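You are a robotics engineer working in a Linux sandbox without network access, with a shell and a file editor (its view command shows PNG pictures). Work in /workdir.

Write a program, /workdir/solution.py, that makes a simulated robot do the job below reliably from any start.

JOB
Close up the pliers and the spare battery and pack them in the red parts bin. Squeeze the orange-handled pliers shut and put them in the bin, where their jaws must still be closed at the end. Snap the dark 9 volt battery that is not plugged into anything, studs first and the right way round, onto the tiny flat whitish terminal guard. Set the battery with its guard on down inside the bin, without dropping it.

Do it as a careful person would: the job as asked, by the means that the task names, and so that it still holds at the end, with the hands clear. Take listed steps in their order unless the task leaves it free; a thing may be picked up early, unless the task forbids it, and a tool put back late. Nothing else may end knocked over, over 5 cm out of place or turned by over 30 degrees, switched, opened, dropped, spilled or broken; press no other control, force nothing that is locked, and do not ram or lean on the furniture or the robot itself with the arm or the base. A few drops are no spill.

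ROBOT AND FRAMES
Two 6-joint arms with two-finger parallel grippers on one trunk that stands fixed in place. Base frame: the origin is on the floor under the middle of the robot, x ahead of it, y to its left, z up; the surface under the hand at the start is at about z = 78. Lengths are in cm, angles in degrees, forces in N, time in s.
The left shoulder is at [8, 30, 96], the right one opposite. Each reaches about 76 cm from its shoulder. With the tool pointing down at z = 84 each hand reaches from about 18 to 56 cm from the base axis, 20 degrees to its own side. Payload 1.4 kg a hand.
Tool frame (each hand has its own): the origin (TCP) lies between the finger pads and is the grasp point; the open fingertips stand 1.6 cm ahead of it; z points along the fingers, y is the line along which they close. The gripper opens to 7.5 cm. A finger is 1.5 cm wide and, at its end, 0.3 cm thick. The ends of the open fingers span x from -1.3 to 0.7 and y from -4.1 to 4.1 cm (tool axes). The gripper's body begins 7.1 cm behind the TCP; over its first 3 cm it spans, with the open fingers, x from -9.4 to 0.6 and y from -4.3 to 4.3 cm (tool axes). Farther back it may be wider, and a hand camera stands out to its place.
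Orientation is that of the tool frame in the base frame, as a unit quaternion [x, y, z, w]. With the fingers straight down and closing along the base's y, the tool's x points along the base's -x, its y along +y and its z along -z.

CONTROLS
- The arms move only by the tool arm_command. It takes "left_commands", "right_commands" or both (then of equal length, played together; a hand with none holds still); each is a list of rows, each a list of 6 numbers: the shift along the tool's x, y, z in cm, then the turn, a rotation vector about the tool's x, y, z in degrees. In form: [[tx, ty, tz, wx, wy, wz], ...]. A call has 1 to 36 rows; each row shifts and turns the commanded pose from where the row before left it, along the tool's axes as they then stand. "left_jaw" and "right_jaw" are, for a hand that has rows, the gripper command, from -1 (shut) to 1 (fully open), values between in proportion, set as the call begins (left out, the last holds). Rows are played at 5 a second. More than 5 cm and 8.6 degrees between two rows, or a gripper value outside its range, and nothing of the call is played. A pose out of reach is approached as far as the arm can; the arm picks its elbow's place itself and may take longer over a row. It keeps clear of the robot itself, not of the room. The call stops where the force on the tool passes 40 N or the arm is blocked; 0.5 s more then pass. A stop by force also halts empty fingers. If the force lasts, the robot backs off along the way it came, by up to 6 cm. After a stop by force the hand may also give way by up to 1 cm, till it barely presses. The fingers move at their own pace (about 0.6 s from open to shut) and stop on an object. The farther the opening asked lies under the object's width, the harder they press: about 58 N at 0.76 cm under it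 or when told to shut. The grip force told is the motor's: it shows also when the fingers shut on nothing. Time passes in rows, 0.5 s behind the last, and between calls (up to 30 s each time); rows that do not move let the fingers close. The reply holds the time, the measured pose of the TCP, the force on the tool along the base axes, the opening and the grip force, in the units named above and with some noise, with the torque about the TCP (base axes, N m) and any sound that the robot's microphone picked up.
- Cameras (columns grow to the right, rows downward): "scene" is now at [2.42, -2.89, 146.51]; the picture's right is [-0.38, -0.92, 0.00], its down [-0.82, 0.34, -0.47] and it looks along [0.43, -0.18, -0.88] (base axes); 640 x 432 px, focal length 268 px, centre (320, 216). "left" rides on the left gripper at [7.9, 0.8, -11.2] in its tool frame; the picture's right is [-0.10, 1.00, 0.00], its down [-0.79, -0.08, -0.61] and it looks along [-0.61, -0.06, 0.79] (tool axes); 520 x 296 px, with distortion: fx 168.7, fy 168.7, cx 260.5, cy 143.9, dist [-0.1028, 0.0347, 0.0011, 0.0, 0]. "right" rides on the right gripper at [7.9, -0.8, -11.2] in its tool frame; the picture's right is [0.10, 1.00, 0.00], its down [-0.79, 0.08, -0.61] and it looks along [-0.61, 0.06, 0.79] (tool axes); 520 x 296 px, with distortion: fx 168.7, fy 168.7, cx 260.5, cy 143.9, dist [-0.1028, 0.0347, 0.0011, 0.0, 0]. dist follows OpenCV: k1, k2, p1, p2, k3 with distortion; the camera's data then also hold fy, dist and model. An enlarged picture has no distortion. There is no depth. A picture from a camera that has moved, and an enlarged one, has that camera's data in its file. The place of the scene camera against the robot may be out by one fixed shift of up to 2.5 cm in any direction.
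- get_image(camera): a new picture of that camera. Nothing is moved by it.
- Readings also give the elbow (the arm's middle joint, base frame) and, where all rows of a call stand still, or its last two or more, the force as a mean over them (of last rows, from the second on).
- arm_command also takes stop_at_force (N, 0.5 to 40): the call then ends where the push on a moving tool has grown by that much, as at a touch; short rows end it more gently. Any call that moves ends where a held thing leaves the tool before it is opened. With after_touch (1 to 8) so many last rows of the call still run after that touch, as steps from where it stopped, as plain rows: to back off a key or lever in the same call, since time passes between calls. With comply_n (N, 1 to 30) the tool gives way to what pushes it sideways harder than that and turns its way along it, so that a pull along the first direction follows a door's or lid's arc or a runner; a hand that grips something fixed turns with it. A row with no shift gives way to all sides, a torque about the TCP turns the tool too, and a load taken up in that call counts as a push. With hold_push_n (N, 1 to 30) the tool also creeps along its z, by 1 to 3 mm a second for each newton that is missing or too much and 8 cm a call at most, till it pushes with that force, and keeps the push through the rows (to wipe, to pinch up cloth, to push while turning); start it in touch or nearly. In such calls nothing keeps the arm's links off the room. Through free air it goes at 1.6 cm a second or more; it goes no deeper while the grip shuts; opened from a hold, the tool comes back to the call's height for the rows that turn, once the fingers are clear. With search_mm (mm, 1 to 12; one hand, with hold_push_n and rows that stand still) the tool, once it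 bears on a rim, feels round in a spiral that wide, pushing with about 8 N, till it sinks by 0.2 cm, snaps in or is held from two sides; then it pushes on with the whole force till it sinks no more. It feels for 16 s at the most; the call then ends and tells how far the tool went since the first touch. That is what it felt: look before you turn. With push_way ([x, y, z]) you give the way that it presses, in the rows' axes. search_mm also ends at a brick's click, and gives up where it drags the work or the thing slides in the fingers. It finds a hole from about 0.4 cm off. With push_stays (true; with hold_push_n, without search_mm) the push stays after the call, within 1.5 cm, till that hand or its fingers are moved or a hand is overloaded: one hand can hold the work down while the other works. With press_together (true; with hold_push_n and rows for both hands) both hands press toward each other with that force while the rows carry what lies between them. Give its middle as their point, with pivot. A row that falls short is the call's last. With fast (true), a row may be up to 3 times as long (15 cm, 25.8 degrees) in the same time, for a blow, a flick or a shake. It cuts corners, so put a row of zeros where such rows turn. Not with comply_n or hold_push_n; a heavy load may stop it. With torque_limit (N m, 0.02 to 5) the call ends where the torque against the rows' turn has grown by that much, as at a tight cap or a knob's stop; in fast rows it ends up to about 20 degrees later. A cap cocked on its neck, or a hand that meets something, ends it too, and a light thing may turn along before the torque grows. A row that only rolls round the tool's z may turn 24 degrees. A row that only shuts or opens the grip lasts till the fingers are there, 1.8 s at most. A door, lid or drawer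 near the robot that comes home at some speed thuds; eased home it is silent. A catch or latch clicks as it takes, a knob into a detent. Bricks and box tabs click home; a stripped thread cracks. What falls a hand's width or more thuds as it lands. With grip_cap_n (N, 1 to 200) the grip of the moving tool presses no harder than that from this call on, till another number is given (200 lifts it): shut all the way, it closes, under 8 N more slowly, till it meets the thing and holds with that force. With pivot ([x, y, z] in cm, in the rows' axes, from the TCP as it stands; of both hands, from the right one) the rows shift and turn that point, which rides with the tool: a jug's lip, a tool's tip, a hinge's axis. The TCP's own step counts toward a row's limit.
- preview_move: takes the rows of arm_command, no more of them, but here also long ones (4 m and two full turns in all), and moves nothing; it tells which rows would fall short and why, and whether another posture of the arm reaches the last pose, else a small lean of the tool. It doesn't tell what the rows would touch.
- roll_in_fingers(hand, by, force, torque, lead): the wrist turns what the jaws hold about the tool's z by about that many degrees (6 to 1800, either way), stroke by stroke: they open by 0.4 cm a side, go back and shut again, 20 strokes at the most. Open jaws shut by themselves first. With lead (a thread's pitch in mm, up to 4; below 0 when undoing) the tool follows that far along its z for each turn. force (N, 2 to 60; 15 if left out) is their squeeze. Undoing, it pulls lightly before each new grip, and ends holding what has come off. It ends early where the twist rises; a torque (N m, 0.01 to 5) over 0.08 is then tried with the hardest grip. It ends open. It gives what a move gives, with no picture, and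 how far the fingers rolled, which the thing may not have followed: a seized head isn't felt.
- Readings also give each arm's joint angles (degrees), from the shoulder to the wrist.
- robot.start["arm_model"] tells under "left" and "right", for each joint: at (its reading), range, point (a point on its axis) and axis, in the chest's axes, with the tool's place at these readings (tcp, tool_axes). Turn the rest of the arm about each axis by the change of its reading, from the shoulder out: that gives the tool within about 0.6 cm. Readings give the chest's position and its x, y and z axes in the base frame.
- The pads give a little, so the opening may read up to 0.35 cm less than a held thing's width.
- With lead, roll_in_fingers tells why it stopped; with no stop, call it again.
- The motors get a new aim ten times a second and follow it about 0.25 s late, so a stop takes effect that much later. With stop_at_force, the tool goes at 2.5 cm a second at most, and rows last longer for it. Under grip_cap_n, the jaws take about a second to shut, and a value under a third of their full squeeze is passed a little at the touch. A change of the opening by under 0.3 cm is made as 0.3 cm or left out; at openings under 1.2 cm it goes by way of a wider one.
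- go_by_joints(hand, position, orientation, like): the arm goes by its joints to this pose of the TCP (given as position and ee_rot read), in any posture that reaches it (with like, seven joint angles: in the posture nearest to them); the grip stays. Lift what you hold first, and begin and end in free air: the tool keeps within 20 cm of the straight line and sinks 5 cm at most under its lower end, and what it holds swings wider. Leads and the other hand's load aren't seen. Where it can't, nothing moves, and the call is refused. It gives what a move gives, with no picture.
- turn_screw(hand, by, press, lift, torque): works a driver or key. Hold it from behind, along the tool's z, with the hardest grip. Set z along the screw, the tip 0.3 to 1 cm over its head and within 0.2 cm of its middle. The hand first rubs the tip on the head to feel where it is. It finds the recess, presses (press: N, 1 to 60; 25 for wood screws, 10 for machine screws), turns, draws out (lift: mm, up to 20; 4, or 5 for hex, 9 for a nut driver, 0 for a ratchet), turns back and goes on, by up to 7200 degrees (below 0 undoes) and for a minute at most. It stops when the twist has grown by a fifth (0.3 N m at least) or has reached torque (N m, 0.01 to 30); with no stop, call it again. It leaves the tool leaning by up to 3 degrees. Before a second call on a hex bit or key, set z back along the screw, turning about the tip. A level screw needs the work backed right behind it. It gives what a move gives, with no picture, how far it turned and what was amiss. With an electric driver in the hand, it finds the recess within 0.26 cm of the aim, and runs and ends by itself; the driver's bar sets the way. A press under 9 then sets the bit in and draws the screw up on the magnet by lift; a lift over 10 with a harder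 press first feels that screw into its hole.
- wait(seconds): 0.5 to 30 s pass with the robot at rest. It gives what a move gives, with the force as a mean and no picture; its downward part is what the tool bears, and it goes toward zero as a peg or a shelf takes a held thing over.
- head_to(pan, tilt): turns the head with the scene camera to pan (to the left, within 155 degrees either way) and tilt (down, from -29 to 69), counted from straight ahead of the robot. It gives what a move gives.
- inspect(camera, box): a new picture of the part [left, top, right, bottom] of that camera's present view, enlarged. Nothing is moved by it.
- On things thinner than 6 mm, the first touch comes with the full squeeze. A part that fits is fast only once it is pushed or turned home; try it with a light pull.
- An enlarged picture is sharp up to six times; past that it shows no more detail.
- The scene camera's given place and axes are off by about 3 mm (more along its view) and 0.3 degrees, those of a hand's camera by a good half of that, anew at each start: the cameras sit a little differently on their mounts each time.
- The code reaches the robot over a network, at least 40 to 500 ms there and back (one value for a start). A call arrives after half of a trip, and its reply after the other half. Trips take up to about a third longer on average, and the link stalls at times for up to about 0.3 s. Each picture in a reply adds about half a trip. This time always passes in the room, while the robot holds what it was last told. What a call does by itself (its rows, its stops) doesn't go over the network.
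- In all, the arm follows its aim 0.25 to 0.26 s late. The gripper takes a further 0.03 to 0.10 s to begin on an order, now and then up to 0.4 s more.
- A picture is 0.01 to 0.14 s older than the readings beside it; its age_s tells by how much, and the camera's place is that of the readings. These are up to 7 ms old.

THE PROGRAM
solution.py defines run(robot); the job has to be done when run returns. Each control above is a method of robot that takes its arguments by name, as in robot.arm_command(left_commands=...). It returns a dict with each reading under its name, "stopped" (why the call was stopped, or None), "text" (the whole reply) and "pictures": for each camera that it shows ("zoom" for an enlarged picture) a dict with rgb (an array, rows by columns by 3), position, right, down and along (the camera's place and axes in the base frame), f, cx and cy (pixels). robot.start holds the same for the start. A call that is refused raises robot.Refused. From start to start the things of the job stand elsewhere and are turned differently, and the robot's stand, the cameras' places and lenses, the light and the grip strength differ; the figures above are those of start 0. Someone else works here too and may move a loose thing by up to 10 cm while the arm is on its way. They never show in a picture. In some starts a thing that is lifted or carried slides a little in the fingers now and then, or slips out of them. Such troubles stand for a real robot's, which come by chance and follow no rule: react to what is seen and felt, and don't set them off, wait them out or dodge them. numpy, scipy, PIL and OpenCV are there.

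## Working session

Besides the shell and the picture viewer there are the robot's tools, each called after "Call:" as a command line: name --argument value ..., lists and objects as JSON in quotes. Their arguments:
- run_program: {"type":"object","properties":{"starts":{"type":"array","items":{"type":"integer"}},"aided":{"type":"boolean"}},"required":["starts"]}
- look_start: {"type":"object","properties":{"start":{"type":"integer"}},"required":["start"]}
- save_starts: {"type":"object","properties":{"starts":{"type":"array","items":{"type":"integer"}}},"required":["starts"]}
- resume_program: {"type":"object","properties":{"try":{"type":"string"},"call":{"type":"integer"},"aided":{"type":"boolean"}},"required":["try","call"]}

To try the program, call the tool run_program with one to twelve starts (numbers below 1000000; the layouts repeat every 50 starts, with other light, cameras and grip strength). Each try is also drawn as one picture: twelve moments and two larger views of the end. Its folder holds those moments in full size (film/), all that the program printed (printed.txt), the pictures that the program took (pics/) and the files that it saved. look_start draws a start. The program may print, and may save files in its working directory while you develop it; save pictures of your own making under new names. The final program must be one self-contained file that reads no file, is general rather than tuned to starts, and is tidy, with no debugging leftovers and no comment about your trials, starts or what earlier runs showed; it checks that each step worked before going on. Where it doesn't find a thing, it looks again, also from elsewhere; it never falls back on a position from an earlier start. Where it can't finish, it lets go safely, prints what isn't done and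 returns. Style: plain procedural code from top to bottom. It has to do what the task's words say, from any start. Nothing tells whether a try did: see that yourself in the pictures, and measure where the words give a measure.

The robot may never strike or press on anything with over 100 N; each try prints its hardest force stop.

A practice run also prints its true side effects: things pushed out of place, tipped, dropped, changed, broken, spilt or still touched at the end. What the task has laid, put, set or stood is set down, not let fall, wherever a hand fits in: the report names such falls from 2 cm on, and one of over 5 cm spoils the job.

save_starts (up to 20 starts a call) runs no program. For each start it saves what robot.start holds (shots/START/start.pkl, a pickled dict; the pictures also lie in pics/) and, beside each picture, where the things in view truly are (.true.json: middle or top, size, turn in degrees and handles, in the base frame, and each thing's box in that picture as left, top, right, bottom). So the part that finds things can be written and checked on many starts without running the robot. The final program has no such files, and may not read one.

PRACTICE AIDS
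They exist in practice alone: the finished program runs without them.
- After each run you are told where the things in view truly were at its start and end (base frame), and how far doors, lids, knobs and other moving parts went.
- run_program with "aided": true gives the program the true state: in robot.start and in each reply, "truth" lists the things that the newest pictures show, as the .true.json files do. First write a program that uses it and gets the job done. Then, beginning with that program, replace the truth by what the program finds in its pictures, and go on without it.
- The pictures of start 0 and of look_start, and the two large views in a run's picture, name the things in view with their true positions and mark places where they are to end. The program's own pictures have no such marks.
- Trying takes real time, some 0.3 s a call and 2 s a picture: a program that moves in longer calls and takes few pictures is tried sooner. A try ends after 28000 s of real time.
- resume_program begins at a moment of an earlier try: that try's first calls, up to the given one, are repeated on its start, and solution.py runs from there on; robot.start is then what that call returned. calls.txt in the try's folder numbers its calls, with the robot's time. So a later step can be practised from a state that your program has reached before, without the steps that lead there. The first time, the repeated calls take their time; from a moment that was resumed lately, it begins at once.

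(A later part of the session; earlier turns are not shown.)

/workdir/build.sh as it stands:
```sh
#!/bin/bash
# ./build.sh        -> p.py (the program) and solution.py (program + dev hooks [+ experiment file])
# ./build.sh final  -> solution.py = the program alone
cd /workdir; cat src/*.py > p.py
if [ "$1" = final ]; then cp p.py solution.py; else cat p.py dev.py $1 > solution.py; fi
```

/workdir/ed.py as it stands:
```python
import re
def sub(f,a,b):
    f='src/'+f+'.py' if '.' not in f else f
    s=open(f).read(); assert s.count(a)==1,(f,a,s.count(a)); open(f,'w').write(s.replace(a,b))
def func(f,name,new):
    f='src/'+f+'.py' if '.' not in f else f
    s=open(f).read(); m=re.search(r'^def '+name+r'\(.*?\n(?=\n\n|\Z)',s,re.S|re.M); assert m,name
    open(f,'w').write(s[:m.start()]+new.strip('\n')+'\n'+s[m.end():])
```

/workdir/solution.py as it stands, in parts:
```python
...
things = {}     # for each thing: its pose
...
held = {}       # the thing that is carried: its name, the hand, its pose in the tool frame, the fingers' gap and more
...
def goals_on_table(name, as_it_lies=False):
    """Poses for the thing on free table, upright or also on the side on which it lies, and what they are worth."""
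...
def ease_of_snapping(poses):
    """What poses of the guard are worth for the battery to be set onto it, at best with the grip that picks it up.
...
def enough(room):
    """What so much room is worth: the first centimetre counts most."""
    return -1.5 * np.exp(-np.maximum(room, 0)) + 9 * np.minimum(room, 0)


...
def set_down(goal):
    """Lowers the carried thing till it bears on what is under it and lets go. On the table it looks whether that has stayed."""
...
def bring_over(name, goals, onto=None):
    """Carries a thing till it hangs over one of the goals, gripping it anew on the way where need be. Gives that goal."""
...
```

```bash
cd /workdir && cat src/c_sight.py src/d_motion.py
```

```text
# ---------------------------------------------------------------- pictures

GRID = block(np.arange(12, 84, 0.25), np.arange(-60, 60, 0.25), (TABLE,)).reshape(288, 480, 3)
WITHIN_REACH = (GRID[..., 0] < 76) & (abs(GRID[..., 1]) < 52)
ON_TABLE = np.eye(3)
HALF_TURN = frame(axes=turn("z", 180))
END_FOR_END = frame((0, 0, 4.9), turn("y", 180))    # of the battery


def as_view(picture, correction):
    pose = frame(picture["position"], Rotation.from_matrix(np.c_[picture["right"], picture["down"], picture["along"]]).as_matrix())
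    return {"rgb": picture["rgb"], "pose": correction @ pose, "f": picture["f"], "centre": np.array([picture["cx"], picture["cy"]])}


def project(view, points):
    local = (points - view["pose"][:3, 3]) @ view["pose"][:3, :3]
    return view["centre"] + view["f"] * local[..., :2] / np.maximum(local[..., 2:], 0.1)


def whole_view(camera):
    return cameras[camera] if camera == "scene" else dict(cameras[camera], pose=tool(camera) @ cameras[camera]["pose"])


def picture(camera, points, margin=0.0):
    """An enlarged picture of the part of the view in which the points lie, with so many cm around them."""
    whole = whole_view(camera)
    size = np.array(whole["rgb"].shape[1::-1])
    pixels = np.clip(project(whole, points), 0, size)
    extent = np.ptp(pixels, axis=0) + 2 * margin * whole["f"] / norm(points - whole["pose"][:3, 3], axis=1).min()
    half = size / 2 * np.clip((extent / size).max(), 1 / 6, 1)
    middle = np.clip((pixels.min(0) + pixels.max(0)) / 2, half, size - half)
    box = [int(round(value)) for value in np.r_[middle - half, middle + half]]
    correction = frame((0, 0, state["head error"])) if camera == "scene" else tool(camera) @ inv(reading(camera))
    return dict(as_view(link["robot"].inspect(camera=camera, box=box)["pictures"]["zoom"], correction), camera=camera)


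def picture_of(camera, name, margin):
    return picture(camera, apply(things[name], shape_of(name)["points"]), margin)


def pierced(eye, points, pose, planes, margin=0.0, beyond=False):
    """Whether the lines of sight to the points pass through a convex piece, before the points or also beyond them."""
    normals = planes[:, :3] @ pose[:3, :3].T
    outside = normals @ (eye - pose[:3, 3]) + planes[:, 3] - margin
    rates = (points - eye) @ normals.T + 1e-9
    crossings = -outside / rates
    enter, leave = np.where(rates < 0, crossings, 0).max(1), np.where(rates > 0, crossings, 9).min(1)
    return np.maximum(enter, 0) < (leave if beyond else np.minimum(leave, 1 - 0.6 / norm(points - eye, axis=1)))


def in_sight(hand, pose, points, margin):
    """Whether the camera of a hand at that pose shows the points, well clear of its fingers and by a margin of the bin."""
    view = dict(cameras[hand], pose=pose @ cameras[hand]["pose"])
    shown = (abs(project(view, points) / view["centre"] - 1) < 0.75).all(1)
    for place, body, clear in ((pose, hand_shape(hand, gap_of(hand)), 0.8), (things["bin"], bin_shape(), margin)):
        for part in body["pieces"][:5]:
            shown &= ~pierced(view["pose"][:3, 3], points, place, part["planes"], clear)
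    return shown


def outline(view, name, pose, body=None):
    """The points of a thing's outline that the view shows, the ways out of the outline there and their colour cues."""
    body = body or shape_of(name)
    eye = view["pose"][:3, 3]
    points, ways, first, second = (body["edges"] @ pose[:3, :3].T).transpose(1, 0, 2)
    points = points + pose[:3, 3]
    rays = points - eye
    out = np.cross(rays, ways)
    pixels = project(view, points)
    keep = ((rays * first).sum(1) * (rays * second).sum(1) < 0) & (norm(out, axis=1) > 0.3 * norm(rays, axis=1))
    keep &= (pixels > 4).all(1) & (pixels < np.array(view["rgb"].shape[1::-1]) - 5).all(1)
    out = out[keep] * (np.sign((out * (first + second)).sum(1)) / (norm(out, axis=1) + 1e-9))[keep, None]
    points, cues = points[keep], body["cues"][keep].astype(int)
    hidden = np.any([pierced(eye, points + 0.05 * out, pose, part["planes"], beyond=True) for part in body["pieces"]], 0) & (cues < LABEL)
    for other in set(things) - {name}:
        for part in shape_of(other)["pieces"]:
            hidden |= pierced(eye, points, things[other], part["planes"], 0.1, beyond=other != "bin" and name != "battery")
            if other == "bin" and name == "pliers":
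                cues[(cues == GRIP) & pierced(eye, points, things[other], part["planes"], beyond=True)] = GRIP_ON_RED
    if view["camera"] != "scene":
        for part in hand_shape(view["camera"], gap_of(view["camera"]))["pieces"][:5]:
            hidden |= pierced(eye, points, tool(view["camera"]), part["planes"], 0.2, beyond=True)
    return points[~hidden], out[~hidden], cues[~hidden]


def across(view, out):
    """The outline's normals in the picture."""
    normals = out @ view["pose"][:3, :2]
    return normals / norm(normals, axis=1)[:, None]


def contrast(view, blur, pixels, normals, cues):
    """How much each point's cue falls from inside to outside, at each of its places in the picture."""
    result = np.full(pixels.shape[:2], -1, "f4")
    for cue in np.unique(cues):
        some = cues == cue
        for mix in CUES[cue]:
            if (mix, blur) not in view:
                smooth = cv2.GaussianBlur(view["rgb"] @ np.float32(mix), (0, 0), blur)
                view[mix, blur] = np.dstack([cv2.Sobel(smooth, -1, way, 1 - way, ksize=1) for way in (1, 0)]) * (-1.25 * blur / 255)
            slopes = cv2.remap(view[mix, blur], pixels[some].astype("f4"), None, cv2.INTER_LINEAR)
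            result[some] = np.maximum(result[some], (slopes * normals[some, None]).sum(2))
    return result


def pixels_per_cm(view, name, pose):
    return view["f"] / norm(middle_of(name, pose) - view["pose"][:3, 3])


def search(view, name, poses, reach, axes=ON_TABLE):
    """Slides the thing from each of the poses along the first two axes. Gives how well its outline fits at best, and where."""
    scale = pixels_per_cm(view, name, poses[0])
    step = max(2 / scale, reach / 14)
    shifts = block(*[np.arange(-(reach // step), reach // step + 1) * step] * 2, (0,)) @ axes.T
    best = -1, poses[0]
    for pose in poses:
        points, out, cues = outline(view, name, pose)
        if len(points) > 20:
            points, out, cues = (values[::len(points) // 70 + 1] for values in (points, out, cues))
            falls = contrast(view, min(round(step * scale), 8), project(view, points[:, None] + shifts), across(view, out), cues)
            scores = np.clip(falls, -0.03, 0.12).mean(0)
            if scores.max() > best[0]:
                best = scores.max(), moved(pose, shifts[scores.argmax()])
    return best


def fit(view, name, pose, spread, prior=None, axes=ON_TABLE, about=None):
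    """Pulls the outline onto the picture's edges. Gives the share of it that then lies on an edge, and the pose.

    spread tells how far the pose may be from the prior along the axes and round them (about a point), in cm and degrees.
    """
    prior, stiffness = pose if prior is None else prior, np.array(spread, float) ** -2
    about = middle_of(name, prior) if about is None else about
    extent = min(shape_of(name)["size"] * pixels_per_cm(view, name, pose), 500)
    leeway = max(1.5, extent / 125)
    for span in np.geomspace(max(extent / 16, 6), 2 * leeway, 8):
        points, out, cues = outline(view, name, pose)
        if len(points) < 25:
            return 0.0, pose
        normals, trials = across(view, out), np.linspace(-span, span, 41)
        falls = contrast(view, 1.2 if span < 10 else 2, project(view, points)[:, None] + normals[:, None] * trials[:, None], normals, cues)
        best = (falls * (1 - 0.4 * (trials / span) ** 2)).argmax(1)
        peaks = falls[np.arange(len(points)), best]
        lobes = np.maximum(falls - 0.6 * peaks[:, None], 0) * (abs(trials - trials[best, None]) < 3)
        offsets = lobes @ trials / (lobes.sum(1) + 1e-9)
        middle = apply(pose @ inv(prior), about)
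        gains = view["f"] / ((points - view["pose"][:3, 3]) @ view["pose"][:3, 2]) / norm(out @ view["pose"][:3, :2], axis=1)
        effects = gains[:, None] * np.c_[out @ axes, np.radians(np.cross(points - middle, out) @ axes)]
        away = np.r_[(middle - about) @ axes, difference(prior, pose)[1] @ axes]
        change, noise = np.zeros(6), span / 4
        for _ in range(6):
            weights = np.clip(peaks / 0.1, 0, 1) ** 2 / (1 + ((offsets - effects @ change) / noise) ** 2) ** 2 / noise ** 2 / 4
            change = np.linalg.solve(effects.T * weights @ effects + np.diag(stiffness), effects.T * weights @ offsets - stiffness * away)
        pose = moved(turned(pose, rotation(axes @ change[3:]), middle), axes @ change[:3])
    return np.mean((abs(offsets - effects @ change) < leeway) & (peaks > 0.03)), pose


def spun(name, pose, angles, axis=(0, 0, 1)):
    return [turned(pose, rotation(np.multiply(axis, angle)), middle_of(name, pose)) for angle in angles]


# ---------------------------------------------------------------- finding the things

def from_above(view, height):
    """Maps over the table's grid, at that height, of where the view shows each colour."""
    rgb = cv2.remap(view["rgb"], project(view, GRID + (0, 0, height)).astype("f4"), None, cv2.INTER_LINEAR) + 6.0
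    red, green, blue = rgb.transpose(2, 0, 1)
    wood = np.median(rgb[(red > 1.15 * green) & (red < 1.9 * green) & (green > 1.35 * blue)], axis=0)
    shown = rgb.sum(2) > 18
    red, green, blue = np.log(rgb / wood).transpose(2, 0, 1)
    warm, cool = red - green, blue - green
    return {"wood": (abs(warm) < 0.25) & (cool < 0.4) & (red > -0.8), "bin": warm > 0.3,
            "pliers": (warm > 0.3) & (cool < 0.4) & (red > 0), "guard": (blue > 0.55) & (cool > 0.4) & (warm < 0),
            "battery": (red < np.where(cool > 0.4, -0.2, -0.75)) & (warm < 0.25) & shown}


def blurred(mask, cm):
    return cv2.GaussianBlur(mask.astype("f4"), (0, 0), cm * 4)


def likely_places(view, name):
    """Places where the view shows a patch of the thing's colour and size that is no other known thing, the likeliest first."""
    height, size = {"bin": (6, 6), "pliers": (1, 4), "battery": (2.3, 1), "guard": (0.3, 0.8)}[name]
    colours = from_above(view, height)
    score = blurred(colours[name], size)
    if name in ("battery", "guard"):
        score -= 1.5 * blurred(~colours["wood"] & ~colours["bin"], 3)
    peaks = (score == cv2.dilate(score, np.ones((8 * int(size + 1) + 1,) * 2))) & (score > 0.03) & WITHIN_REACH
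    places = GRID[peaks][np.argsort(GRID[peaks][:, 0] / 200 - score[peaks])]
    known = [(things[other], shape_of(other)) for other in set(things) - {"bin"}]
    for pose, body in (known + [(tool(hand), hand_shape(hand, gap_of(hand))) for hand in SIDE]) * (name != "bin"):
        for part in body["pieces"][:5 if body["size"] > 25 else None]:
            places = places[~pierced(view["pose"][:3, 3], places + (0, 0, height), pose, part["planes"], 0.5, beyond=True)]
    return places[:4]


def refind(view, name, pose, reach):
    """Fits a thing near a pose. Gives the share of its outline that fits, and the pose."""
    pose = search(view, name, spun(name, pose, (-10, -5, 0, 5, 10)), reach)[1]
    tilt = 1.5 if name == "battery" else 0.2
    share, pose = fit(view, name, pose, (3, 3, 1.5 if name == "bin" else 0.6, tilt, tilt, 10))
    if name != "pliers":
        return share, pose
    trials = []
    for state["opening"] in sorted({min(max(state["opening"] + more, 0), PLIERS_OPEN) for more in range(-6, 7, 3)}):
        trials.append((*fit(view, "pliers", pose, (1, 1, 0.3, 0.2, 0.2, 4)), state["opening"]))
    share, pose, state["opening"] = max(trials, key=lambda trial: trial[0] - trial[2] / 200)
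    return share, pose


def backing(view, name, share, pose, expected=0):
    """The share of an outline that fits, counted less where few of its points show, or fewer than expected."""
    needed = max({"bin": 100, "pliers": 130, "battery": 70, "guard": 70}[name], expected)
    return share * min(len(outline(view, name, pose)[0]) / needed, 1)


def guesses(view, name, last):
    """Close pictures, each with a rough pose for the thing: where it was last, then at the likely places for it."""
    if last is not None and backing(view, name, 1, last) > 0.6:
        yield picture(view["camera"], apply(last, shape_of(name)["points"]), 2.5), last
    reach = {"bin": 5, "pliers": 5, "battery": 2, "guard": 1}[name]
    forms = [(state["opening"], state["face"], side) for side in ((0, 0), (90, 0), (0, 90))[:3 if name == "battery" else 1]]
    if name == "pliers":
        forms = [(opening, face, (0, 0)) for opening in range(PLIERS_OPEN, -1, -5) for face in (1, -1)]
    for place in likely_places(view, name):
        close = picture(view["camera"], place + block((0,), (0,), (0, 9 if name == "bin" else 2)), shape_of(name)["size"] / 2 + reach)
        trials = []
        for state["opening"], state["face"], side in forms:
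            pose = levelled(name, frame(place, turn("xy", side)) @ frame(-shape_of(name)["middle"]))
            angles = range(-180, 0 if reach < 5 and 90 not in side else 180, 10 if reach < 5 else 6)
            pose = search(close, name, spun(name, pose, angles), reach)[1]
            share, pose = fit(close, name, pose, (3, 3, 1.5 if name == "bin" else 0.3, 0.5, 0.5, 8))
            if name == "battery":
                share, pose = refind(close, name, levelled(name, pose @ END_FOR_END if band_shows(close, pose @ END_FOR_END) else pose), 1)
            trials.append((backing(close, name, share, pose) - 0.1 * any(side), pose, state["opening"], state["face"]))
            if trials[-1][0] > 0.9 and name == "pliers":
                break
        _, pose, state["opening"], state["face"] = max(trials, key=lambda trial: trial[0])
        yield close, levelled(name, front_found(close, pose) if name == "bin" else pose)


def find(view, name, last):
    """Keeps the pose of a thing at which its outline fits best, if that is good enough.

    It has to fit better for the thing to have left or entered the bin. A lying battery has to show which end is which.
    """
    packed = last is not None and in_bin(name, last) and name != state["dropped"]
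    best = {"bin": 0.6, "pliers": 0.68, "battery": 0.7, "guard": 0.75}[name], None, None, state["opening"], state["face"]
    for close, pose in guesses(view, name, last):
        share, pose = refind(close, name, pose, 1.5)
        score = backing(close, name, share, pose) - 0.12 * (in_bin(name, pose) != packed)
        if name == "battery" and pose[2, 2] < 0.7 and not band_shows(close, pose):
            continue
        best = max(best, (score, close, pose, state["opening"], state["face"]), key=lambda trial: trial[0])
        if best[0] > 0.8:
            break
    _, close, pose, state["opening"], state["face"] = best
    if close:
        if name == "bin" and view["camera"] == "scene":
            state["head error"] += TABLE - pose[2, 3]
        things[name] = levelled(name, pose)
        if name == state["dropped"]:
            state["dropped"] = None
        if name == "guard":
            find_ring(close)


def face_on(view, pose, height, half=(1.3, 0.7)):
    """The brightness over a thing's face at that height of its frame, 20 cells to the cm, with its x along the rows."""
    cells = block(np.linspace(-half[0], half[0], round(40 * half[0]) + 1), np.linspace(-half[1], half[1], round(40 * half[1]) + 1), (height,))
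    pixels = project(view, apply(pose, cells)).astype("f4").reshape(round(40 * half[0]) + 1, -1, 2)
    return cv2.remap(view["rgb"].mean(2, dtype="f4"), pixels, None, cv2.INTER_LINEAR)


def front_found(view, pose):
    """The bin's pose, turned if need be so that its front, where the table shows over the low wall, lies toward -y."""
    ends = block(np.linspace(-5.5, 5.5, 12), (-11.55, 11.55), np.linspace(7.5, 12, 10))
    for place, part in itertools.product((pose, pose @ HALF_TURN), bin_shape()["pieces"][1:]):
        ends = ends[~pierced(view["pose"][:3, 3], apply(pose, ends), place, part["planes"], 0.15, beyond=True)]
    pixels = np.clip(project(view, apply(pose, ends)), 0, np.array(view["rgb"].shape[1::-1]) - 1).astype(int)
    red, green, _ = view["rgb"][pixels[:, 1], pixels[:, 0]].T
    return pose if ends[:, 1] @ np.where(red > 2.1 * green, 1, -1) >= 0 else pose @ HALF_TURN


def band_shows(view, pose):
    """Whether the light band of the battery's label, which lies by the studs, is seen at the end where the pose has it."""
    ray = apply(inv(pose), view["pose"][:3, 3])
    face = face_on(view, pose @ frame((0, 0, 2.45), turn("x", 90)), -0.85 * np.sign(ray[1]), (0.9, 1.95))
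    return abs(ray[1]) > 0.3 * norm(ray) and np.median(face[:, :15]) > 1.6 * np.median(face[:, -15:])


def find_ring(view):
    """Turns the guard's frame so that its ring, which casts more shade than its small stud, lies toward +x."""
    face = face_on(view, things["guard"], GUARD_TOP + 0.1)
    shade = np.maximum(np.median(face) - face, 0) ** 2
    if shade[:len(face) // 2].sum() > shade[len(face) // 2:].sum():
        things["guard"] = things["guard"] @ HALF_TURN


def read_studs(view):
    """How much the carried battery's end looks as believed, with its small stud toward +x, and how much the other way round."""
    face = np.sqrt(face_on(view, things["battery"], 0.05, (6, 6)))
    face += dice.normal(0, 0.1, face.shape)     # blank parts must match nothing
    scores = {1: 0, -1: 0}
    for scale in (19, 21, 23):
        radii = norm(np.mgrid[-12:13, -12:13], axis=0) / scale
        ring, stud = (cv2.matchTemplate(face, blurred(pattern, 0.25), cv2.TM_CCOEFF_NORMED, mask=(radii < 0.52).astype("f4"))
                      for pattern in (abs(radii - 0.36) < 0.06, radii < 0.28))
        for way, aside in itertools.product(scores, range(-7, 8)):
            scores[way] = max(scores[way], np.minimum(stud, np.roll(ring, (way * round(1.27 * scale), aside), (0, 1))).max())
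    return scores.values()


def map_free_table(view):
    """Keeps, for each place on the grid, how far it is from the table's edge and from all that is not part of the job."""
    wood = cv2.morphologyEx(from_above(view, 0)["wood"].astype("u1"), cv2.MORPH_OPEN, np.ones((9, 9)))
    top = cv2.fillConvexPoly(np.zeros_like(wood), cv2.convexHull(cv2.findNonZero(wood)), 1)
    free = cv2.morphologyEx(wood, cv2.MORPH_CLOSE, np.ones((3, 3))).ravel() > 0
    for name in set(things) - {"bin"}:
        for part in shape_of(name)["pieces"]:
            free[~free] = pierced(view["pose"][:3, 3], GRID.reshape(-1, 3)[~free], things[name], part["planes"], 1.5, beyond=True)
    state["free"] = cv2.distanceTransform(free.reshape(top.shape) * top, cv2.DIST_L2, 5) / 4


# ---------------------------------------------------------------- moving

STIFFNESS = np.array([80, 80, 80, 12, 10, 10])      # of the joints, N m per radian
SHOULDER = np.array([0, 1, 0, 0, 0, 0])
FIRM = 33           # N, the hardest push


def note(reply):
    link.update(reply)
    if held:
        things[held["name"]] = tool(held["hand"]) @ held["pose"]
    if "snap" in str(reply.get("heard")) and held.get("name") == "battery":
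        state["guarded"] = True


def apart(pose, other):
    """How far apart poses are, in cm, with 2.5 degrees counted as a cm."""
    shift, angle = difference(pose, other)
    return np.maximum(norm(shift, axis=-1), norm(angle, axis=-1) / 2.5)


def joint_effects(hand, q):
    """How the tool shifts and turns (rows) for a degree of each joint (columns)."""
    return np.concatenate(difference(tool_poses(hand, q), tool_poses(hand, q + np.eye(6))), -1).T


def carry_error(hand, start):
    """Much of the error in a hand's readings lies in its joints' zeros, so it changes on the way from the start."""
    old, new = (joint_effects(hand, q) * (1, 1, 1, 2, 2, 2) for q in joints(hand, np.array([start, tool(hand)]))[0])
    off = np.r_[error[hand][0], rotation_vector(error[hand][1])]
    off += (new - old) @ old.T @ np.linalg.solve(old @ old.T + np.diag((2.4, 2.4, 2.4, 0.6, 0.6, 0.6)), off)
    error[hand] = off[:3], rotation(off[3:])
    note({})


def setting_out(hand):
    """Where the hand is, leaving out that part of its lag which only large turns of the joints would make good."""
    q, weights = joints(hand, as_seen(hand, wanted[hand]))[0], np.array((1, 1, 1, 0.25, 0.25, 0.25))
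    effects, lag = joint_effects(hand, q).T * weights, np.concatenate(difference(wanted[hand], reading(hand))) * weights
    return as_read(hand, tool_poses(hand, q + np.linalg.solve(effects @ effects.T + 0.007 * np.eye(6), effects @ lag))[0])


def strain(hand):
    return aim[hand][:3, 3] - reading(hand)[:3, 3]


def command(hand, poses):
    """Moves the hand's aim by the steps from where the hand is through the poses."""
    way = [setting_out(hand), *as_read(hand, tool_poses(hand, joints(hand, poses)[0]))]
    wanted[hand] = way[-1]
    play(hand, way)


def play(hand, poses):
    """Moves the hand's aim by the steps between the poses."""
    way = [poses[0]]
    for pose in poses[1:]:
        count = int(apart(way[-1], pose) / 3) + 1
        way += list(between(way[-1], pose, np.arange(1, count + 1) / count))
    steps = inv(way[:-1]) @ way[1:]
    note(link["robot"].arm_command(**{hand + "_commands": np.c_[steps[:, :3, 3], rotation_vector(steps[:, :3, :3])].tolist()}))
    aim[hand] = aim[hand] @ inv(way[0]) @ way[-1]
    stopped = link["stopped"] or "out of reach" in link["text"] and f"the {hand} arm is at the end of its reach"
    if stopped:
        aim[hand] = wanted[hand] = reading(hand)
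    if held.get("hand") == hand and gap_of(hand) < held["gap"] - 1:
        name = state["dropped"] = held["name"]
        held.clear()
        things[name] = levelled(name, things[name])
        raise Trouble(f"the {name} slipped out of the fingers")
    if stopped:
        raise Trouble(stopped)


def set_gap(hand, gap, force=200):
    note(link["robot"].arm_command(**{hand + "_commands": [[0.0] * 6], hand + "_jaw": 2 * gap / FULL_GAP - 1}, grip_cap_n=force))
    note(link["robot"].wait(seconds=0.5))


def follow(hand, path, carefully, watch=False):
    """Goes along a path, watching the bin if told so; carefully, in short steps and no further if the hand is held up."""
    length = np.r_[0, np.cumsum(apart(path[:-1], path[1:]))]
    step, rows = (0.6, 2) if carefully else (2, 7)
    marks = path[np.searchsorted(length, np.linspace(0, length[-1], int(length[-1] / step) + 2)[1:] - 1e-6)]
    most = max(4.5, norm(strain(hand)) + 1.5)
    for count, first in enumerate(range(0, len(marks), rows)):
        start = tool(hand)
        command(hand, marks[first:first + rows])
        carry_error(hand, start)
        if carefully and norm(strain(hand)) > most:
            wanted[hand] = reading(hand)
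            play(hand, [aim[hand], wanted[hand]])
            raise Trouble(f"the {hand} hand was held up")
        if watch and (count % 3 == 2 or not carefully):
            sight_bin(hand, 1.0 if carefully else 2.5)


def settle(hand, goal, tolerance=0.15):
    for _ in range(4):
        if apart(tool(hand), goal) > tolerance:
            command(hand, goal)


def rise(hand, height=HOVER):
    follow(hand, raised(tool(hand), np.linspace(0, height, 50)), carefully=True)


def lower(hand, goal, beyond=0.0):
    """Goes straight down to the goal, or so far beyond it, unless the hand meets something. Gives the least height over the goal.

    High above the goal a lag is more likely the joints' friction than a touch, so more of it is borne there.
    """
    free, limit = strain(hand)[2], 2.0
    while (height := tool(hand)[2, 3] - goal[2, 3]) > 0.07 - beyond:
        step = min(0.6 if height > 1.5 else 0.3, height + beyond)
        command(hand, raised(goal, height - step))
        if height - (tool(hand)[2, 3] - goal[2, 3]) > max(0.5 * step, 0.08):
            free, limit = min(free, strain(hand)[2]), 0.8
        elif free - strain(hand)[2] > np.clip(1.5 * height, limit, 3.5):
            height = tool(hand)[2, 3] - goal[2, 3]
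            command(hand, raised(goal, height + 0.7 * (free - strain(hand)[2])))
            break
    return height


def hop(hand, goal):
    """Lifts the hand and brings it down at a goal nearby; from the end of one hop the next is exact to some tenths of a mm.

    The shoulder lifts alone till its play is taken up, or the wrist would drag what lies under the hand. All joints
    then come in from one side at an even pace, so that their friction and play leave them alike each time.
    """
    up = joints(hand, raised(tool(hand), np.array([0, 0.6, 1.2])))[0]
    q, above = joints(hand, raised(goal, np.array([0, 2.2])))[0]
    bend = np.copysign(max(2 - abs(above[2] - q[2]), 0), above[2] - q[2])
    descent = np.outer((1, 1, 0.75, 0.5, 0.25, 0), above - q + (-0.8, 0, bend, -bend, 1.6, 1.6))
    wanted[hand] = as_read(hand, goal)
    play(hand, as_read(hand, tool_poses(hand, np.vstack([up[0] + (up - up[0]) * SHOULDER, q + descent]))))


def nodded(hand, depths):
    """The tool's poses as the shoulder alone takes it down by these depths."""
    q = joints(hand, tool(hand))[0]
    heights = tool_poses(hand, q + np.outer((0, 1), SHOULDER))[:, 2, 3]
    return tool_poses(hand, q + np.outer(depths, SHOULDER) / (heights[0] - heights[1]))


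def press(hand, point):
    """Pushes straight down on a point that the hand bears on, harder and harder till the guard snaps on, and eases off."""
    q = joints(hand, tool(hand))[0]
    start = tool_poses(hand, q)[0]
    rises = apply(tool_poses(hand, q + np.eye(6)) @ inv(start), point)[:, 2] - point[2]
    aims = tool_poses(hand, q - np.outer(np.arange(60), np.degrees(np.degrees(rises) / 100 / STIFFNESS)))
    push = 0
    while not state["guarded"] and (more := min(int((FIRM - norm(link[hand + "_contact_force"])) * 0.6), 6, len(aims) - 1 - push)) > 0:
        play(hand, aims[push:push + more + 1])
        push += more
    if push:
        play(hand, aims[np.linspace(push, 0, 12).round().astype(int)])


def travel(hand, goal):
    """Takes the hand to the goal. Before a tight last stretch it looks anew; it gives up there if its load has slid."""
    for last_stretch in (False, True):
        path, least = route(hand, goal)
        room = room_to_pass(hand, path[::10])
        if least < min(room[0], 0) - 0.5:
            raise Trouble(f"the {hand} hand has no free way")
        roomy = np.flatnonzero(room > 2) * 10
        start, end = (len(path), len(path)) if last_stretch or not len(roomy) else (roomy[0], roomy[-1] + 1)
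        if start > 0:
            follow(hand, path[:start + 1], carefully=True, watch=start == len(path))
        if end > start + 1:
            follow(hand, path[start:end], carefully=False, watch=end < len(path))
        if end == len(path):
            break
        if held.get("hand") == hand and check_grip() > 0.6:
            return False
    settle(hand, goal, 0.4)
    return True


def park(*hands):
    for hand in hands:
        if apart(tool(hand), parked(hand)) > 4:
            travel(hand, parked(hand))


def withdraw():
    """Takes both hands up from whatever they are near, and parks them."""
    for hand in sorted(SIDE, key=lambda hand: -apart(tool(hand), parked(hand))):
        if tool(hand)[2, 3] < TABLE + 7:
            rise(hand)
        park(hand)
```

```bash
cd /workdir && cat src/e_look.py src/f_job.py
```

```text
# ---------------------------------------------------------------- looking

def correct(hand, change):
    """Sets the hand's readings right, so that what it saw at some pose comes to lie at change @ pose."""
    shift, angle = difference(reading(hand), change @ tool(hand))
    error[hand] = shift, rotation(angle)
    note({})


def sight_bin(hand, reach=2.5):
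    """Sets the hand's readings right by the bin, if its camera shows enough of that. reach tells how far off they may be.

    Where the bin does not show as expected, the head looks whether it still stands in its place.
    """
    known = things["bin"]
    if len(outline(whole_view(hand), "bin", known)[0]) < 30 + 20 * min(reach, 3):
        return False
    view = picture_of(hand, "bin", reach)
    pose = search(view, "bin", spun("bin", known, np.arange(-2, 3) * reach * 0.6), reach)[1] if reach > 1 else known
    for _ in range(2):
        share, pose = fit(view, "bin", pose, reach * np.array((0.3, 0.3, 0.2, 0.6, 0.6, 0.6)), known, about=tool(hand)[:3, 3])
    if share > 0.6:
        correct(hand, known @ inv(pose))
    elif share < 0.45:
        seen = search(picture_of("scene", "bin", 10), "bin", spun("bin", known, range(-40, 41, 5)), 10)[1]
        if apart(seen, known) > 2.2:
            raise Trouble("the bin has been moved")
    return share > 0.6


def look(hand, name, reach=2.5, moved_itself=True):
    """Finds a thing that lies before the hand's camera anew, and sets the hand's height and tilt right by it.

    Where the thing is not taken to have moved, the rest of the difference is put down to the hand as well.
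    """
    opening = state["opening"]
    share, pose = refind(picture_of(hand, name, reach), name, things[name], reach)
    if share < 0.55:
        state["opening"] = opening
        raise Trouble(f"the {name} cannot be seen in the expected place")
    if moved_itself:
        things[name] = levelled(name, pose)
    correct(hand, things[name] @ inv(pose))


def check_grip():
    """Finds how the carried thing lies in the fingers, if the camera shows that. Gives how far it has slid.

    Where it does not lie as believed, it is tried swung and slid between the pads; a large change has to fit much better.
    """
    name, hand, before = held["name"], held["hand"], held["pose"]
    view, axes, middle = picture_of(hand, name, 1.0), tool(hand)[:3, [0, 2, 1]], tool(hand)[:3, 3]
    share, pose = fit(view, name, things[name], (0.3, 0.3, 0.2, 1, 1, 1), axes=axes, about=middle)
    trials, expected = [(0.5, things[name]), (share, pose)], len(outline(view, name, pose)[0])
    if share < 0.78 and name != "guard":
        angles = np.vstack([np.outer(np.arange(-36, 37, 6), axes[:, 2]), np.outer((-3, 3), things[name][:3, 2])])
        for swung in (turned(things[name], rotation(angle), middle) for angle in angles):
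            for start in (swung, search(view, name, [swung], 1.2, axes)[1]):
                share, pose = fit(view, name, start, (0.5, 0.5, 0.2, 2, 2, 4), axes=axes, about=middle)
                shift, angle = apply(pose @ inv(things[name]), middle) - middle, difference(things[name], pose)[1]
                trials.append((backing(view, name, share, pose, expected) - 0.05 - norm(shift) / 15 - norm(angle) / 200, pose))
    held.update(pose=inv(tool(hand)) @ max(trials, key=lambda trial: trial[0])[1], gap=gap_of(hand))
    note({})
    return norm(apply(held["pose"], shape_of(name)["points"]) - apply(before, shape_of(name)["points"]), axis=1).max()


def misfit(height):
    """The shift and the turn that would bring the carried battery square over the guard, from so far above its studs."""
    hand = held["hand"]
    view = picture(hand, np.vstack([apply(things[name], shape_of(name)["points"]) for name in ("battery", "guard")]), 0.8)
    battery = fit(view, "battery", things["battery"], (0.15, 0.15, 0.1, 0.7, 0.7, 0.7), axes=tool(hand)[:3, [0, 2, 1]])[1]
    held["pose"], things["battery"] = inv(tool(hand)) @ battery, battery
    table = lowest(battery, block((-0.7, 0.7), (-0.2, 0.2), (0,))) - height - STUDS_MEET
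    guard = search(view, "guard", spun("guard", resting("guard", things["guard"], table), (-10, -5, 0, 5, 10)), 0.8)[1]
    share, guard = fit(view, "guard", guard, (1, 1, 0.01, 0.1, 0.1, 10))
    if share < 0.5:
        raise Trouble("the guard cannot be seen under the battery")
    things["guard"] = levelled("guard", guard)
    shift, angle = difference(battery, guard)
    return shift * (1, 1, 0), angle * (0, 0, 1)


def check_guard():
    """Looks whether the guard hangs under the lifted battery or still lies on the table; a snap that was heard counts too."""
    view = picture(held["hand"], np.array([things[name][:3, 3] for name in ("battery", "guard")]), 2.5)
    heard, state["guarded"] = state["guarded"], False
    lying = fit(view, "guard", search(view, "guard", [things["guard"]], 1.0)[1], (0.5, 0.5, 0.3, 0.2, 0.2, 5))[0]
    hanging = fit(view, "guard", things["battery"] @ frame((0, 0, -GUARD_TOP)), (0.15, 0.15, 0.1, 1, 1, 2))[0]
    state["guarded"] = bool(hanging + 0.6 * heard > lying + 0.5)


def look_out(places, chances):
    """Takes a free hand to where its camera shows the likeliest of the places from nearby. Gives the hand and what it shows."""
    offers = []
    for hand in sorted(set(SIDE) - {held.get("hand")}):
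        poses = frame(dice.uniform((26, -42, 91), (64, 42, 104), (1500, 3)), pointing(*dice.uniform((-80, -10), (80, 50), (1500, 2)).T[..., None]))
        poses = poses[joints(hand, poses)[1] > 8]
        for pose in poses[room_to_pass(hand, poses) > AMPLE + 1]:
            offers.append((hand, pose, in_sight(hand, pose, places, 0.3) * np.clip(2 - norm(places - pose[:3, 3], axis=1) / 25, 0, 1)))
    hand, pose, shown = max(offers, key=lambda offer: offer[2] @ chances)
    travel(hand, pose)
    sight_bin(hand)
    return hand, shown


def seek(camera, names, before):
    """Looks with a camera for those of the things that are still missing. Gives the ones that remain so."""
    if missing := [name for name in names if name not in things]:
        view = picture(camera, GRID.reshape(-1, 3))
        for name in missing:
            find(view, name, before.get(name))
    return [name for name in names if name not in things]


def places_for(names, before):
    """Points at which missing things may be, and their chances: on the things as they last lay, and on the table around."""
    bodies = [apply(before[name], shape_of(name)["points"]) for name in names if name in before]
    table = GRID[::10, ::10][WITHIN_REACH[::10, ::10]] + (0, 0, 1.5)
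    away = np.min([norm(table - points.mean(0), axis=1) for points in bodies or [things["bin"][None, :3, 3]]], axis=0)
    return np.vstack([table, *bodies]), np.concatenate([1 / (1 + (away / 7) ** 4), *[np.full(len(body), 600 / len(body)) for body in bodies]])


def survey(names):
    """Finds the bin and these things from the head, and whatever it misses from the hands, in one place after another.

    After repeated trouble the hands look for all of them, from nearer by. What was last known to lie in the bin, and
    shows nowhere, is taken to lie there still.
    """
    withdraw()
    before = dict(things)
    packed = [name for name in things if is_packed(name)]
    for name in ("bin", *names):
        things.pop(name, None)
    if all(seek(camera, ["bin"], before) for camera in ("scene", *SIDE)):
        things.update(before)
        raise Trouble("the bin cannot be found")
    for name in packed:
        (before if name in names else things)[name] = things["bin"] @ inv(before["bin"]) @ before[name]
    missing = seek("scene", names, before) if state["troubles"] % 4 < 3 else names
    for hand in SIDE:
        sight_bin(hand, 6.0)
    places, chances = places_for(missing, before)
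    for count in range(6):
        if set(missing) - set(packed) or missing and count < 2:
            hand, shown = look_out(places, chances)
            chances *= 1 - 0.97 * shown
            missing = seek(hand, names, before)
            park(hand)
    things.update({name: before[name] for name in missing if name in packed})
    map_free_table(picture("scene", GRID.reshape(-1, 3)))
    for name in set(missing) - set(packed):
        raise Trouble(f"the {name} cannot be found")
    if "battery" in names:
        state["studs seen"] = False


# ---------------------------------------------------------------- handling

THINGS = ("pliers", "battery", "guard")
ROUNDS = 20         # steps that are begun at most, counting those that are begun again
SHUT = 3            # degrees of opening up to which the pliers count as shut


def close_round(name, hand, grip, width):
    """Brings the open fingers down round a thing and shuts them."""
    park(other_hand(hand))
    set_gap(hand, min(width + PLAY_TO_GRIP, FULL_GAP))
    travel(hand, raised(on_floor(things[name] @ grip), HOVER))
    look(hand, name, moved_itself=sight_bin(hand))
    if rooms(name, things[name][None], [(hand, grip, width, 0)])[0, 0] < -0.3:
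        raise Trouble(f"the {name} lies where the {hand} hand has no room")
    settle(hand, raised(on_floor(things[name] @ grip), HOVER - 1))
    look(hand, name, 0.7)
    beyond = 0.8 if name == "guard" else 0
    if lower(hand, on_floor(things[name] @ grip), beyond) > 0.5 + beyond:
        rise(hand)
        raise Trouble(f"the fingers did not get down beside the {name}")
    set_gap(hand, 0, 20 if name == "guard" else 200)


def open_and_rise(hand, play):
    held.clear()
    set_gap(hand, min(gap_of(hand) + play, FULL_GAP))
    rise(hand)


def pick_up(name, hand, grip, width):
    close_round(name, hand, grip, width)
    if not 1.2 < gap_of(hand) < width + 0.5:
        open_and_rise(hand, 2 * PLAY_TO_GRIP)
        raise Trouble(f"the fingers did not shut on the {name}")
    pose = inv(tool(hand)) @ things[name]
    pose = squared(pose, (0, 1, 0), apply(pose, grip[:3, 3]))
    if name == "pliers" and width > 5:
        pose = pose @ turned(np.eye(4), turn("z", FLANKS * state["face"]), grip[:3, 3])
    held.update(name=name, hand=hand, gap=gap_of(hand), fallen=has_fallen(name), pose=moved(pose, apply(pose, grip[:3, 3]) * (0, -1, 0)))
    rise(hand)
    check_grip()


def set_down(goal):
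    """Lowers the carried thing till it bears on what is under it and lets go. On the table it looks whether that has stayed."""
    name, hand = held["name"], held["hand"]
    settle(hand, raised(goal, HOVER) @ inv(held["pose"]))
    if abs(lower(hand, goal @ inv(held["pose"]), beyond=1.2)) > 1.15:
        rise(hand)
        raise Trouble(f"the {name} did not come down where it should")
    if name == "guard":     # it is so light that fingers which still pressed on it could flip it
        settle(hand, raised(tool(hand), 0.3), 0.2)
    things[name] = levelled(name, things[name])
    open_and_rise(hand, PLAY_TO_LEAVE + 0.2 if in_bin(name, goal) else PLAY_TO_GRIP)
    if not is_packed(name):
        look(hand, name, 1.5)


def bring_over(name, goals, onto=None):
    """Carries a thing till it hangs over one of the goals, gripping it anew on the way where need be. Gives that goal."""
    for _ in range(12):
        hand, grip, width, goal, final = choose(name, goals(name), onto)
        if not held:
            pick_up(name, hand, grip, width)
        elif onto and not state["studs seen"]:
            look_at_studs()
        elif travel(hand, raised(goal, HOVER) @ grip) and check_grip() < 0.8:
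            if final:
                return goal
            set_down(goal)
    raise Trouble(f"the {name} could not be brought into place")


def look_at_studs():
    """Turns the battery's studs toward the other hand's camera, and its frame so that the small stud lies toward +x."""
    hand, camera = held["hand"], other_hand(held["hand"])
    set_gap(camera, 1.5)
    places = GRID[::8, ::8][state["free"][::8, ::8] > 5]
    poses = frame(dice.choice(places, 20000) + np.outer(dice.uniform(5, 20, 20000), (0, 0, 1)), Rotation.random(20000, dice).as_matrix())
    rays = poses[:, :3, 3] - whole_view(camera)["pose"][:3, 3]
    facing = (rays * poses[:, :3, 2]).sum(1) / norm(rays, axis=1)
    q, slack = joints(hand, poses @ inv(held["pose"]))
    cost = norm(rays, axis=1) / 20 - 4 * facing + poses[:, 2, 3] / 10 + abs(q - joints(hand, tool(hand))[0]).max(1) / 60
    good = np.flatnonzero((facing > 0.75) & (slack > 8) & (norm(rays, axis=1) > 25) & in_sight(camera, tool(camera), poses[:, :3, 3], 3))
    good = good[room_to_pass(hand, poses[good] @ inv(held["pose"])) > AMPLE]
    if not len(good):
        raise Trouble("the battery's studs cannot be turned toward a camera")
    travel(hand, poses[good[cost[good].argmin()]] @ inv(held["pose"]))
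    check_grip()
    believed, other_way = read_studs(picture(camera, things["battery"][None, :3, 3], 5.5))
    set_gap(camera, FULL_GAP)
    state["studs seen"] = abs(believed - other_way) > 0.2
    if state["studs seen"] and other_way > believed:
        held["pose"] = held["pose"] @ HALF_TURN
        note({})


# ---------------------------------------------------------------- the job

def squeeze_pliers():
    grips = grips_of("jaws")
    worth = enough(rooms("pliers", things["pliers"][None], grips)[:, 0]) - [grip[3] for grip in grips]
    hand, grip, width, _ = grips[worth.argmax()]
    if worth.max() < enough(-0.4):
        raise Trouble("no hand has room to squeeze the pliers")
    close_round("pliers", hand, grip, width)
    state["opening"] = 0
    open_and_rise(hand, PLAY_TO_GRIP)
    look(hand, "pliers", 1.5)
    if state["opening"] > SHUT:
        raise Trouble("the pliers did not shut")


def pack_pliers():
    if held and held["name"] != "pliers":
        let_go()
    if state["opening"] > SHUT and not held:
        squeeze_pliers()
    if not is_packed("pliers"):
        set_down(bring_over("pliers", goals_in_bin))


def line_up(level, offset):
    """Hops till the shoulder's arc would land the battery's studs on the guard's, off by so much.

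    The studs meet a little above the level at which they come to bear on each other.
    """
    hand = held["hand"]
    goal = raised(tool(hand), 1.4)
    for count in range(12):
        hop(hand, goal)
        height = tool(hand)[2, 3] - level
        shift, angle = misfit(height)
        start, end = apply(nodded(hand, (0, 1)), held["pose"][:3, 3])
        miss = (shift + offset - (end - start) * (height - 0.1)) * (1, 1, 0)
        if height < 0.7 and norm(miss) < 0.07 and norm(angle) < 2.5:
            break
        goal = turned(tool(hand), rotation(angle), things["battery"][:3, 3])
        goal = moved(goal, (miss + (end - start) * (height - 0.5)) * (1 if count < 2 else 0.6))


def seat_battery(offset, drift):
    """Sets the battery's studs on the guard's, off by so much, presses and lifts it again.

    Once touched, the guard goes along with the battery. So a first touch only tells its height, and the battery is
    lined up just above that. What a landing still misses by is added to the drift that the next one allows for.
    """
    hand = held["hand"]
    seated = frame((0, 0, STUDS_MEET)) @ inv(held["pose"])
    settle(hand, raised(things["guard"] @ seated, 2))
    look(hand, "guard", 0.7)
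    lower(hand, things["guard"] @ seated, beyond=1.0)
    level = tool(hand)[2, 3]
    for tolerance in (0.13, 0.15, 0.18, 0.2):
        if state["guarded"]:
            break
        line_up(level, offset + drift)
        for _ in range(3):
            if (height := tool(hand)[2, 3] - level) > 0.1:
                play(hand, as_read(hand, nodded(hand, np.linspace(0, height + 0.1, 4))))
        miss = misfit(0)[0] + offset
        drift += 0.35 * miss
        if norm(miss) < tolerance:
            break
    press(hand, things["battery"][:3, 3])
    hop(hand, raised(tool(hand), 1.5))
    rise(hand, HOVER - 1.5)


def stand_up_battery():
    """Stands the battery up again where it has fallen over."""
    if has_fallen("battery"):
        set_down(bring_over("battery", goals_on_table))


def make_room_for_snapping():
    """Moves the guard to a better place, where the battery could hardly be set onto it as it lies."""
    if held.get("name") == "battery" and ease_of_snapping(things["guard"][None])[0] < enough(1):
        set_down(bring_over("battery", goals_on_table))
    if held.get("name") == "guard" or not held and ease_of_snapping(things["guard"][None])[0] < ease_of_snapping(goals_on_table("guard")[0]).max() - 0.15:
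        set_down(bring_over("guard", goals_for_guard))


def snap_battery():
    stand_up_battery()
    make_room_for_snapping()
    bring_over("battery", goals_on_guard, "guard")
    sight_bin(held["hand"])
    drift = np.zeros(3)
    for offset in ((0, 0), (0, 0), (0.1, 0), (-0.05, 0.09), (-0.05, -0.09)):
        look(held["hand"], "guard")
        seat_battery(np.r_[offset, 0], drift)
        check_grip()
        check_guard()
        if state["guarded"]:
            return
    set_down(bring_over("battery", goals_on_table))
    raise Trouble("the battery does not snap onto the guard")


def pack_battery():
    stand_up_battery()
    set_down(bring_over("battery", goals_in_bin))


def steps_left():
    """The steps that are not done, as far as is known, each with the words that tell so."""
    steps = [(is_packed("pliers") and state["opening"] <= SHUT, pack_pliers, "the pliers are not packed shut"),
             (state["guarded"], snap_battery, "the guard is not on the battery"),
             (state["guarded"] and is_packed("battery"), pack_battery, "the battery is not packed")]
    return [(step, words) for done, step, words in steps if not done]


def let_go():
    """Puts down what is still carried: on free table, or failing that on what lies under it."""
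    try:
        set_down(bring_over(held["name"], goals_on_table))
    except Trouble:
        if held:
            lower(held["hand"], resting(held["name"], things[held["name"]]) @ inv(held["pose"]), beyond=1.2)
            open_and_rise(held["hand"], PLAY_TO_GRIP)


def begin(robot):
    link["robot"] = robot
    note(robot.start)
    state.update({"opening": PLIERS_OPEN, "face": 1, "guarded": False, "studs seen": False, "dropped": None, "head error": 0.0, "troubles": 0})
    for hand in SIDE:
        error[hand], aim[hand], wanted[hand] = (np.zeros(3), np.eye(3)), reading(hand), reading(hand)
        cameras[hand] = dict(as_view(robot.start["pictures"][hand], inv(reading(hand))), camera=hand)
    note(robot.head_to(pan=0, tilt=57))
    cameras["scene"] = dict(as_view(robot.get_image(camera="scene")["pictures"]["scene"], np.eye(4)), camera="scene")


def run(robot):
    """Looks round after each step, and goes on with the first one that is not seen to be done."""
    begin(robot)
    for _ in range(ROUNDS):
        try:
            if state["guarded"]:
                things.pop("guard", None)
            names = [name for name in THINGS[:2 if state["guarded"] else 3] if name != held.get("name")]
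            survey([name for name in names if not (held and is_packed(name))])
            if not steps_left():
                break
            if held.get("troubles", 0) > 1:
                let_go()
            steps_left()[0][0]()
            state["troubles"] = 0
        except (Trouble, robot.Refused) as trouble:
            print(f"Trouble: {trouble}.")
            state["troubles"] += 1
            if held:
                held["troubles"] = held.get("troubles", 0) + 1
    try:
        if held:
            let_go()
        withdraw()
    except (Trouble, robot.Refused) as trouble:
        print(f"Trouble: {trouble}.")
    print("Not done: " + "; ".join(words for _, words in steps_left()) + "." if steps_left() else "Done.")
```

```bash
cd /workdir && python3 - <<'EOF'
from ed import sub
sub('f_job', '''    if held.get("name") == "battery" and ease_of_snapping(things["guard"][None])[0] < enough(1):
        set_down(bring_over("battery", goals_on_table))
    if held.get("name") == "guard" or not held and ease_of_snapping(things["guard"][None])[0] < ease_of_snapping(goals_on_table("guard")[0]).max() - 0.15:
        set_down(bring_over("guard", goals_for_guard))
''', '''    lying = things["guard"][None]
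    if held.get("name") == "battery" and ease_of_snapping(lying)[0] < enough(1):
        set_down(bring_over("battery", goals_on_table))
    if held.get("name") == "guard" or not held and ease_of_snapping(lying)[0] < ease_of_snapping(goals_on_table("guard")[0]).max() - 0.15:
        set_down(bring_over("guard", goals_for_guard))
''')
EOF
./build.sh final && python3 -m py_compile solution.py && wc -l solution.py && grep -n -i -E "open\(|pickle|truth|debug|log\(|trial [0-9]|start [0-9]|TODO" solution.py; cp -r src bak/src_c11; cp solution.py bak/solution_final1.py
```

```text
1525 solution.py
757:    red, green, blue = np.log(rgb / wood).transpose(2, 0, 1)
```

Call:
run_program --starts '[121,133]'

```text
start 121: the program ran to its end; ended at 763 s after 500 calls; force stops 0; side effects: none; picture: runs/043_start121/film.png
truly, at the start (base frame, cm): pliers handle middle [27.9, -14.3, 78.9], turned to 30.0 degrees (shut 0.0, open 30.0); orange combination pliers middle [33.4, -13.6, 78.9], turned -76.0 degrees; battery terminal guard middle [46.3, 16.8, 78.3], turned 8.0 degrees; spare 9 volt battery middle [53.0, 20.0, 80.3], turned -90.0 degrees; short red wire middle [59.5, -26.6, 78.2], turned -116.0 degrees; red parts bin middle [55.0, -7.0, 84.2], turned 0.0 degrees; cream surface socket middle [69.9, 30.8, 80.0], turned -84.0 degrees; light blue cable middle [72.6, -35.9, 78.8]; white cable middle [75.4, -40.0, 79.2]; clear-handled screwdriver middle [73.4, -5.5, 78.8], turned 17.0 degrees; tall blue housing middle [61.5, 63.5, 81.2], turned -104.0 degrees; white triple switch middle [71.9, 4.1, 79.2], turned -93.0 degrees; dark blue cable middle [80.2, -41.0, 78.3]
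truly, at the end (base frame, cm): pliers handle middle [54.8, -5.2, 79.3], turned to 0.0 degrees (shut 0.0, open 30.0); orange combination pliers middle [57.5, -6.8, 79.3], turned -82.0 degrees; battery terminal guard middle [52.4, -14.6, 78.7], turned -87.0 degrees; spare 9 volt battery middle [52.4, -14.6, 81.1], turned -88.0 degrees; cream surface socket middle [69.9, 30.8, 80.0], turned -84.0 degrees; tall blue housing middle [61.5, 63.5, 81.2], turned -104.0 degrees; red parts bin middle [55.0, -7.0, 84.2], turned 0.0 degrees; light blue cable middle [72.6, -35.9, 78.8]; white cable middle [75.4, -40.0, 79.2]
truly, parts that move: pliers handle turns from 0 (shut) to 30 (open) degrees: 30 at the start, -0 to 30 on the way, 0 at the end; white switch first rocker turns from -7 (shut) to 7 (open) degrees: -7 at the start, -7 to -7 on the way, -7 at the end; white switch second rocker turns from -7 (shut) to 7 (open) degrees: 7 at the start, 7 to 7 on the way, 7 at the end; earth terminal screw turns from 0 (shut) to 540 (open) degrees: 0 at the start, 0 to 0 on the way, 0 at the end; white switch third rocker turns from -7 (shut) to 7 (open) degrees: 7 at the start, 7 to 7 on the way, 7 at the end
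Trouble: the guard cannot be seen in the expected place.
Done.

start 133: the program ran to its end; ended at 548 s after 479 calls; force stops 0; side effects: none; picture: runs/043_start133/film.png
truly, at the start (base frame, cm): pliers handle middle [32.7, -19.9, 78.9], turned to 30.0 degrees (shut 0.0, open 30.0); orange combination pliers middle [38.1, -19.4, 78.9], turned -79.0 degrees; battery terminal guard middle [52.8, 12.0, 78.3], turned -41.0 degrees; spare 9 volt battery middle [58.0, 20.0, 80.3], turned -90.0 degrees; short red wire middle [64.5, -26.6, 78.2], turned -116.0 degrees; red parts bin middle [59.0, -8.6, 84.2], turned 6.0 degrees; cream surface socket middle [74.9, 30.8, 80.0], turned -84.0 degrees; light blue cable middle [77.6, -35.9, 78.8]; white cable middle [80.4, -40.0, 79.2]; clear-handled screwdriver middle [78.4, -5.5, 78.8], turned 17.0 degrees; tall blue housing middle [66.5, 63.5, 81.2], turned -104.0 degrees; white switch third rocker middle [75.0, 4.2, 80.4], turned to 7.0 degrees (shut -7.0, open 7.0)
truly, at the end (base frame, cm): pliers handle middle [59.6, -6.8, 79.3], turned to 0.0 degrees (shut 0.0, open 30.0); orange combination pliers middle [62.1, -8.7, 79.3], turned -88.0 degrees; battery terminal guard middle [57.0, -15.7, 78.7], turned 90.0 degrees; spare 9 volt battery middle [57.0, -15.7, 81.1], turned 90.0 degrees; red parts bin middle [59.0, -8.6, 84.2], turned 6.0 degrees; tall blue housing middle [66.5, 63.5, 81.2], turned -104.0 degrees; cream surface socket middle [74.9, 30.8, 80.0], turned -84.0 degrees
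truly, parts that move: pliers handle turns from 0 (shut) to 30 (open) degrees: 30 at the start, -0 to 30 on the way, 0 at the end; white switch third rocker turns from -7 (shut) to 7 (open) degrees: 7 at the start, 7 to 7 on the way, 7 at the end; white switch second rocker turns from -7 (shut) to 7 (open) degrees: 7 at the start, 7 to 7 on the way, 7 at the end; white switch first rocker turns from -7 (shut) to 7 (open) degrees: -7 at the start, -7 to -7 on the way, -7 at the end
Trouble: the pliers cannot be seen in the expected place.
Done.
```

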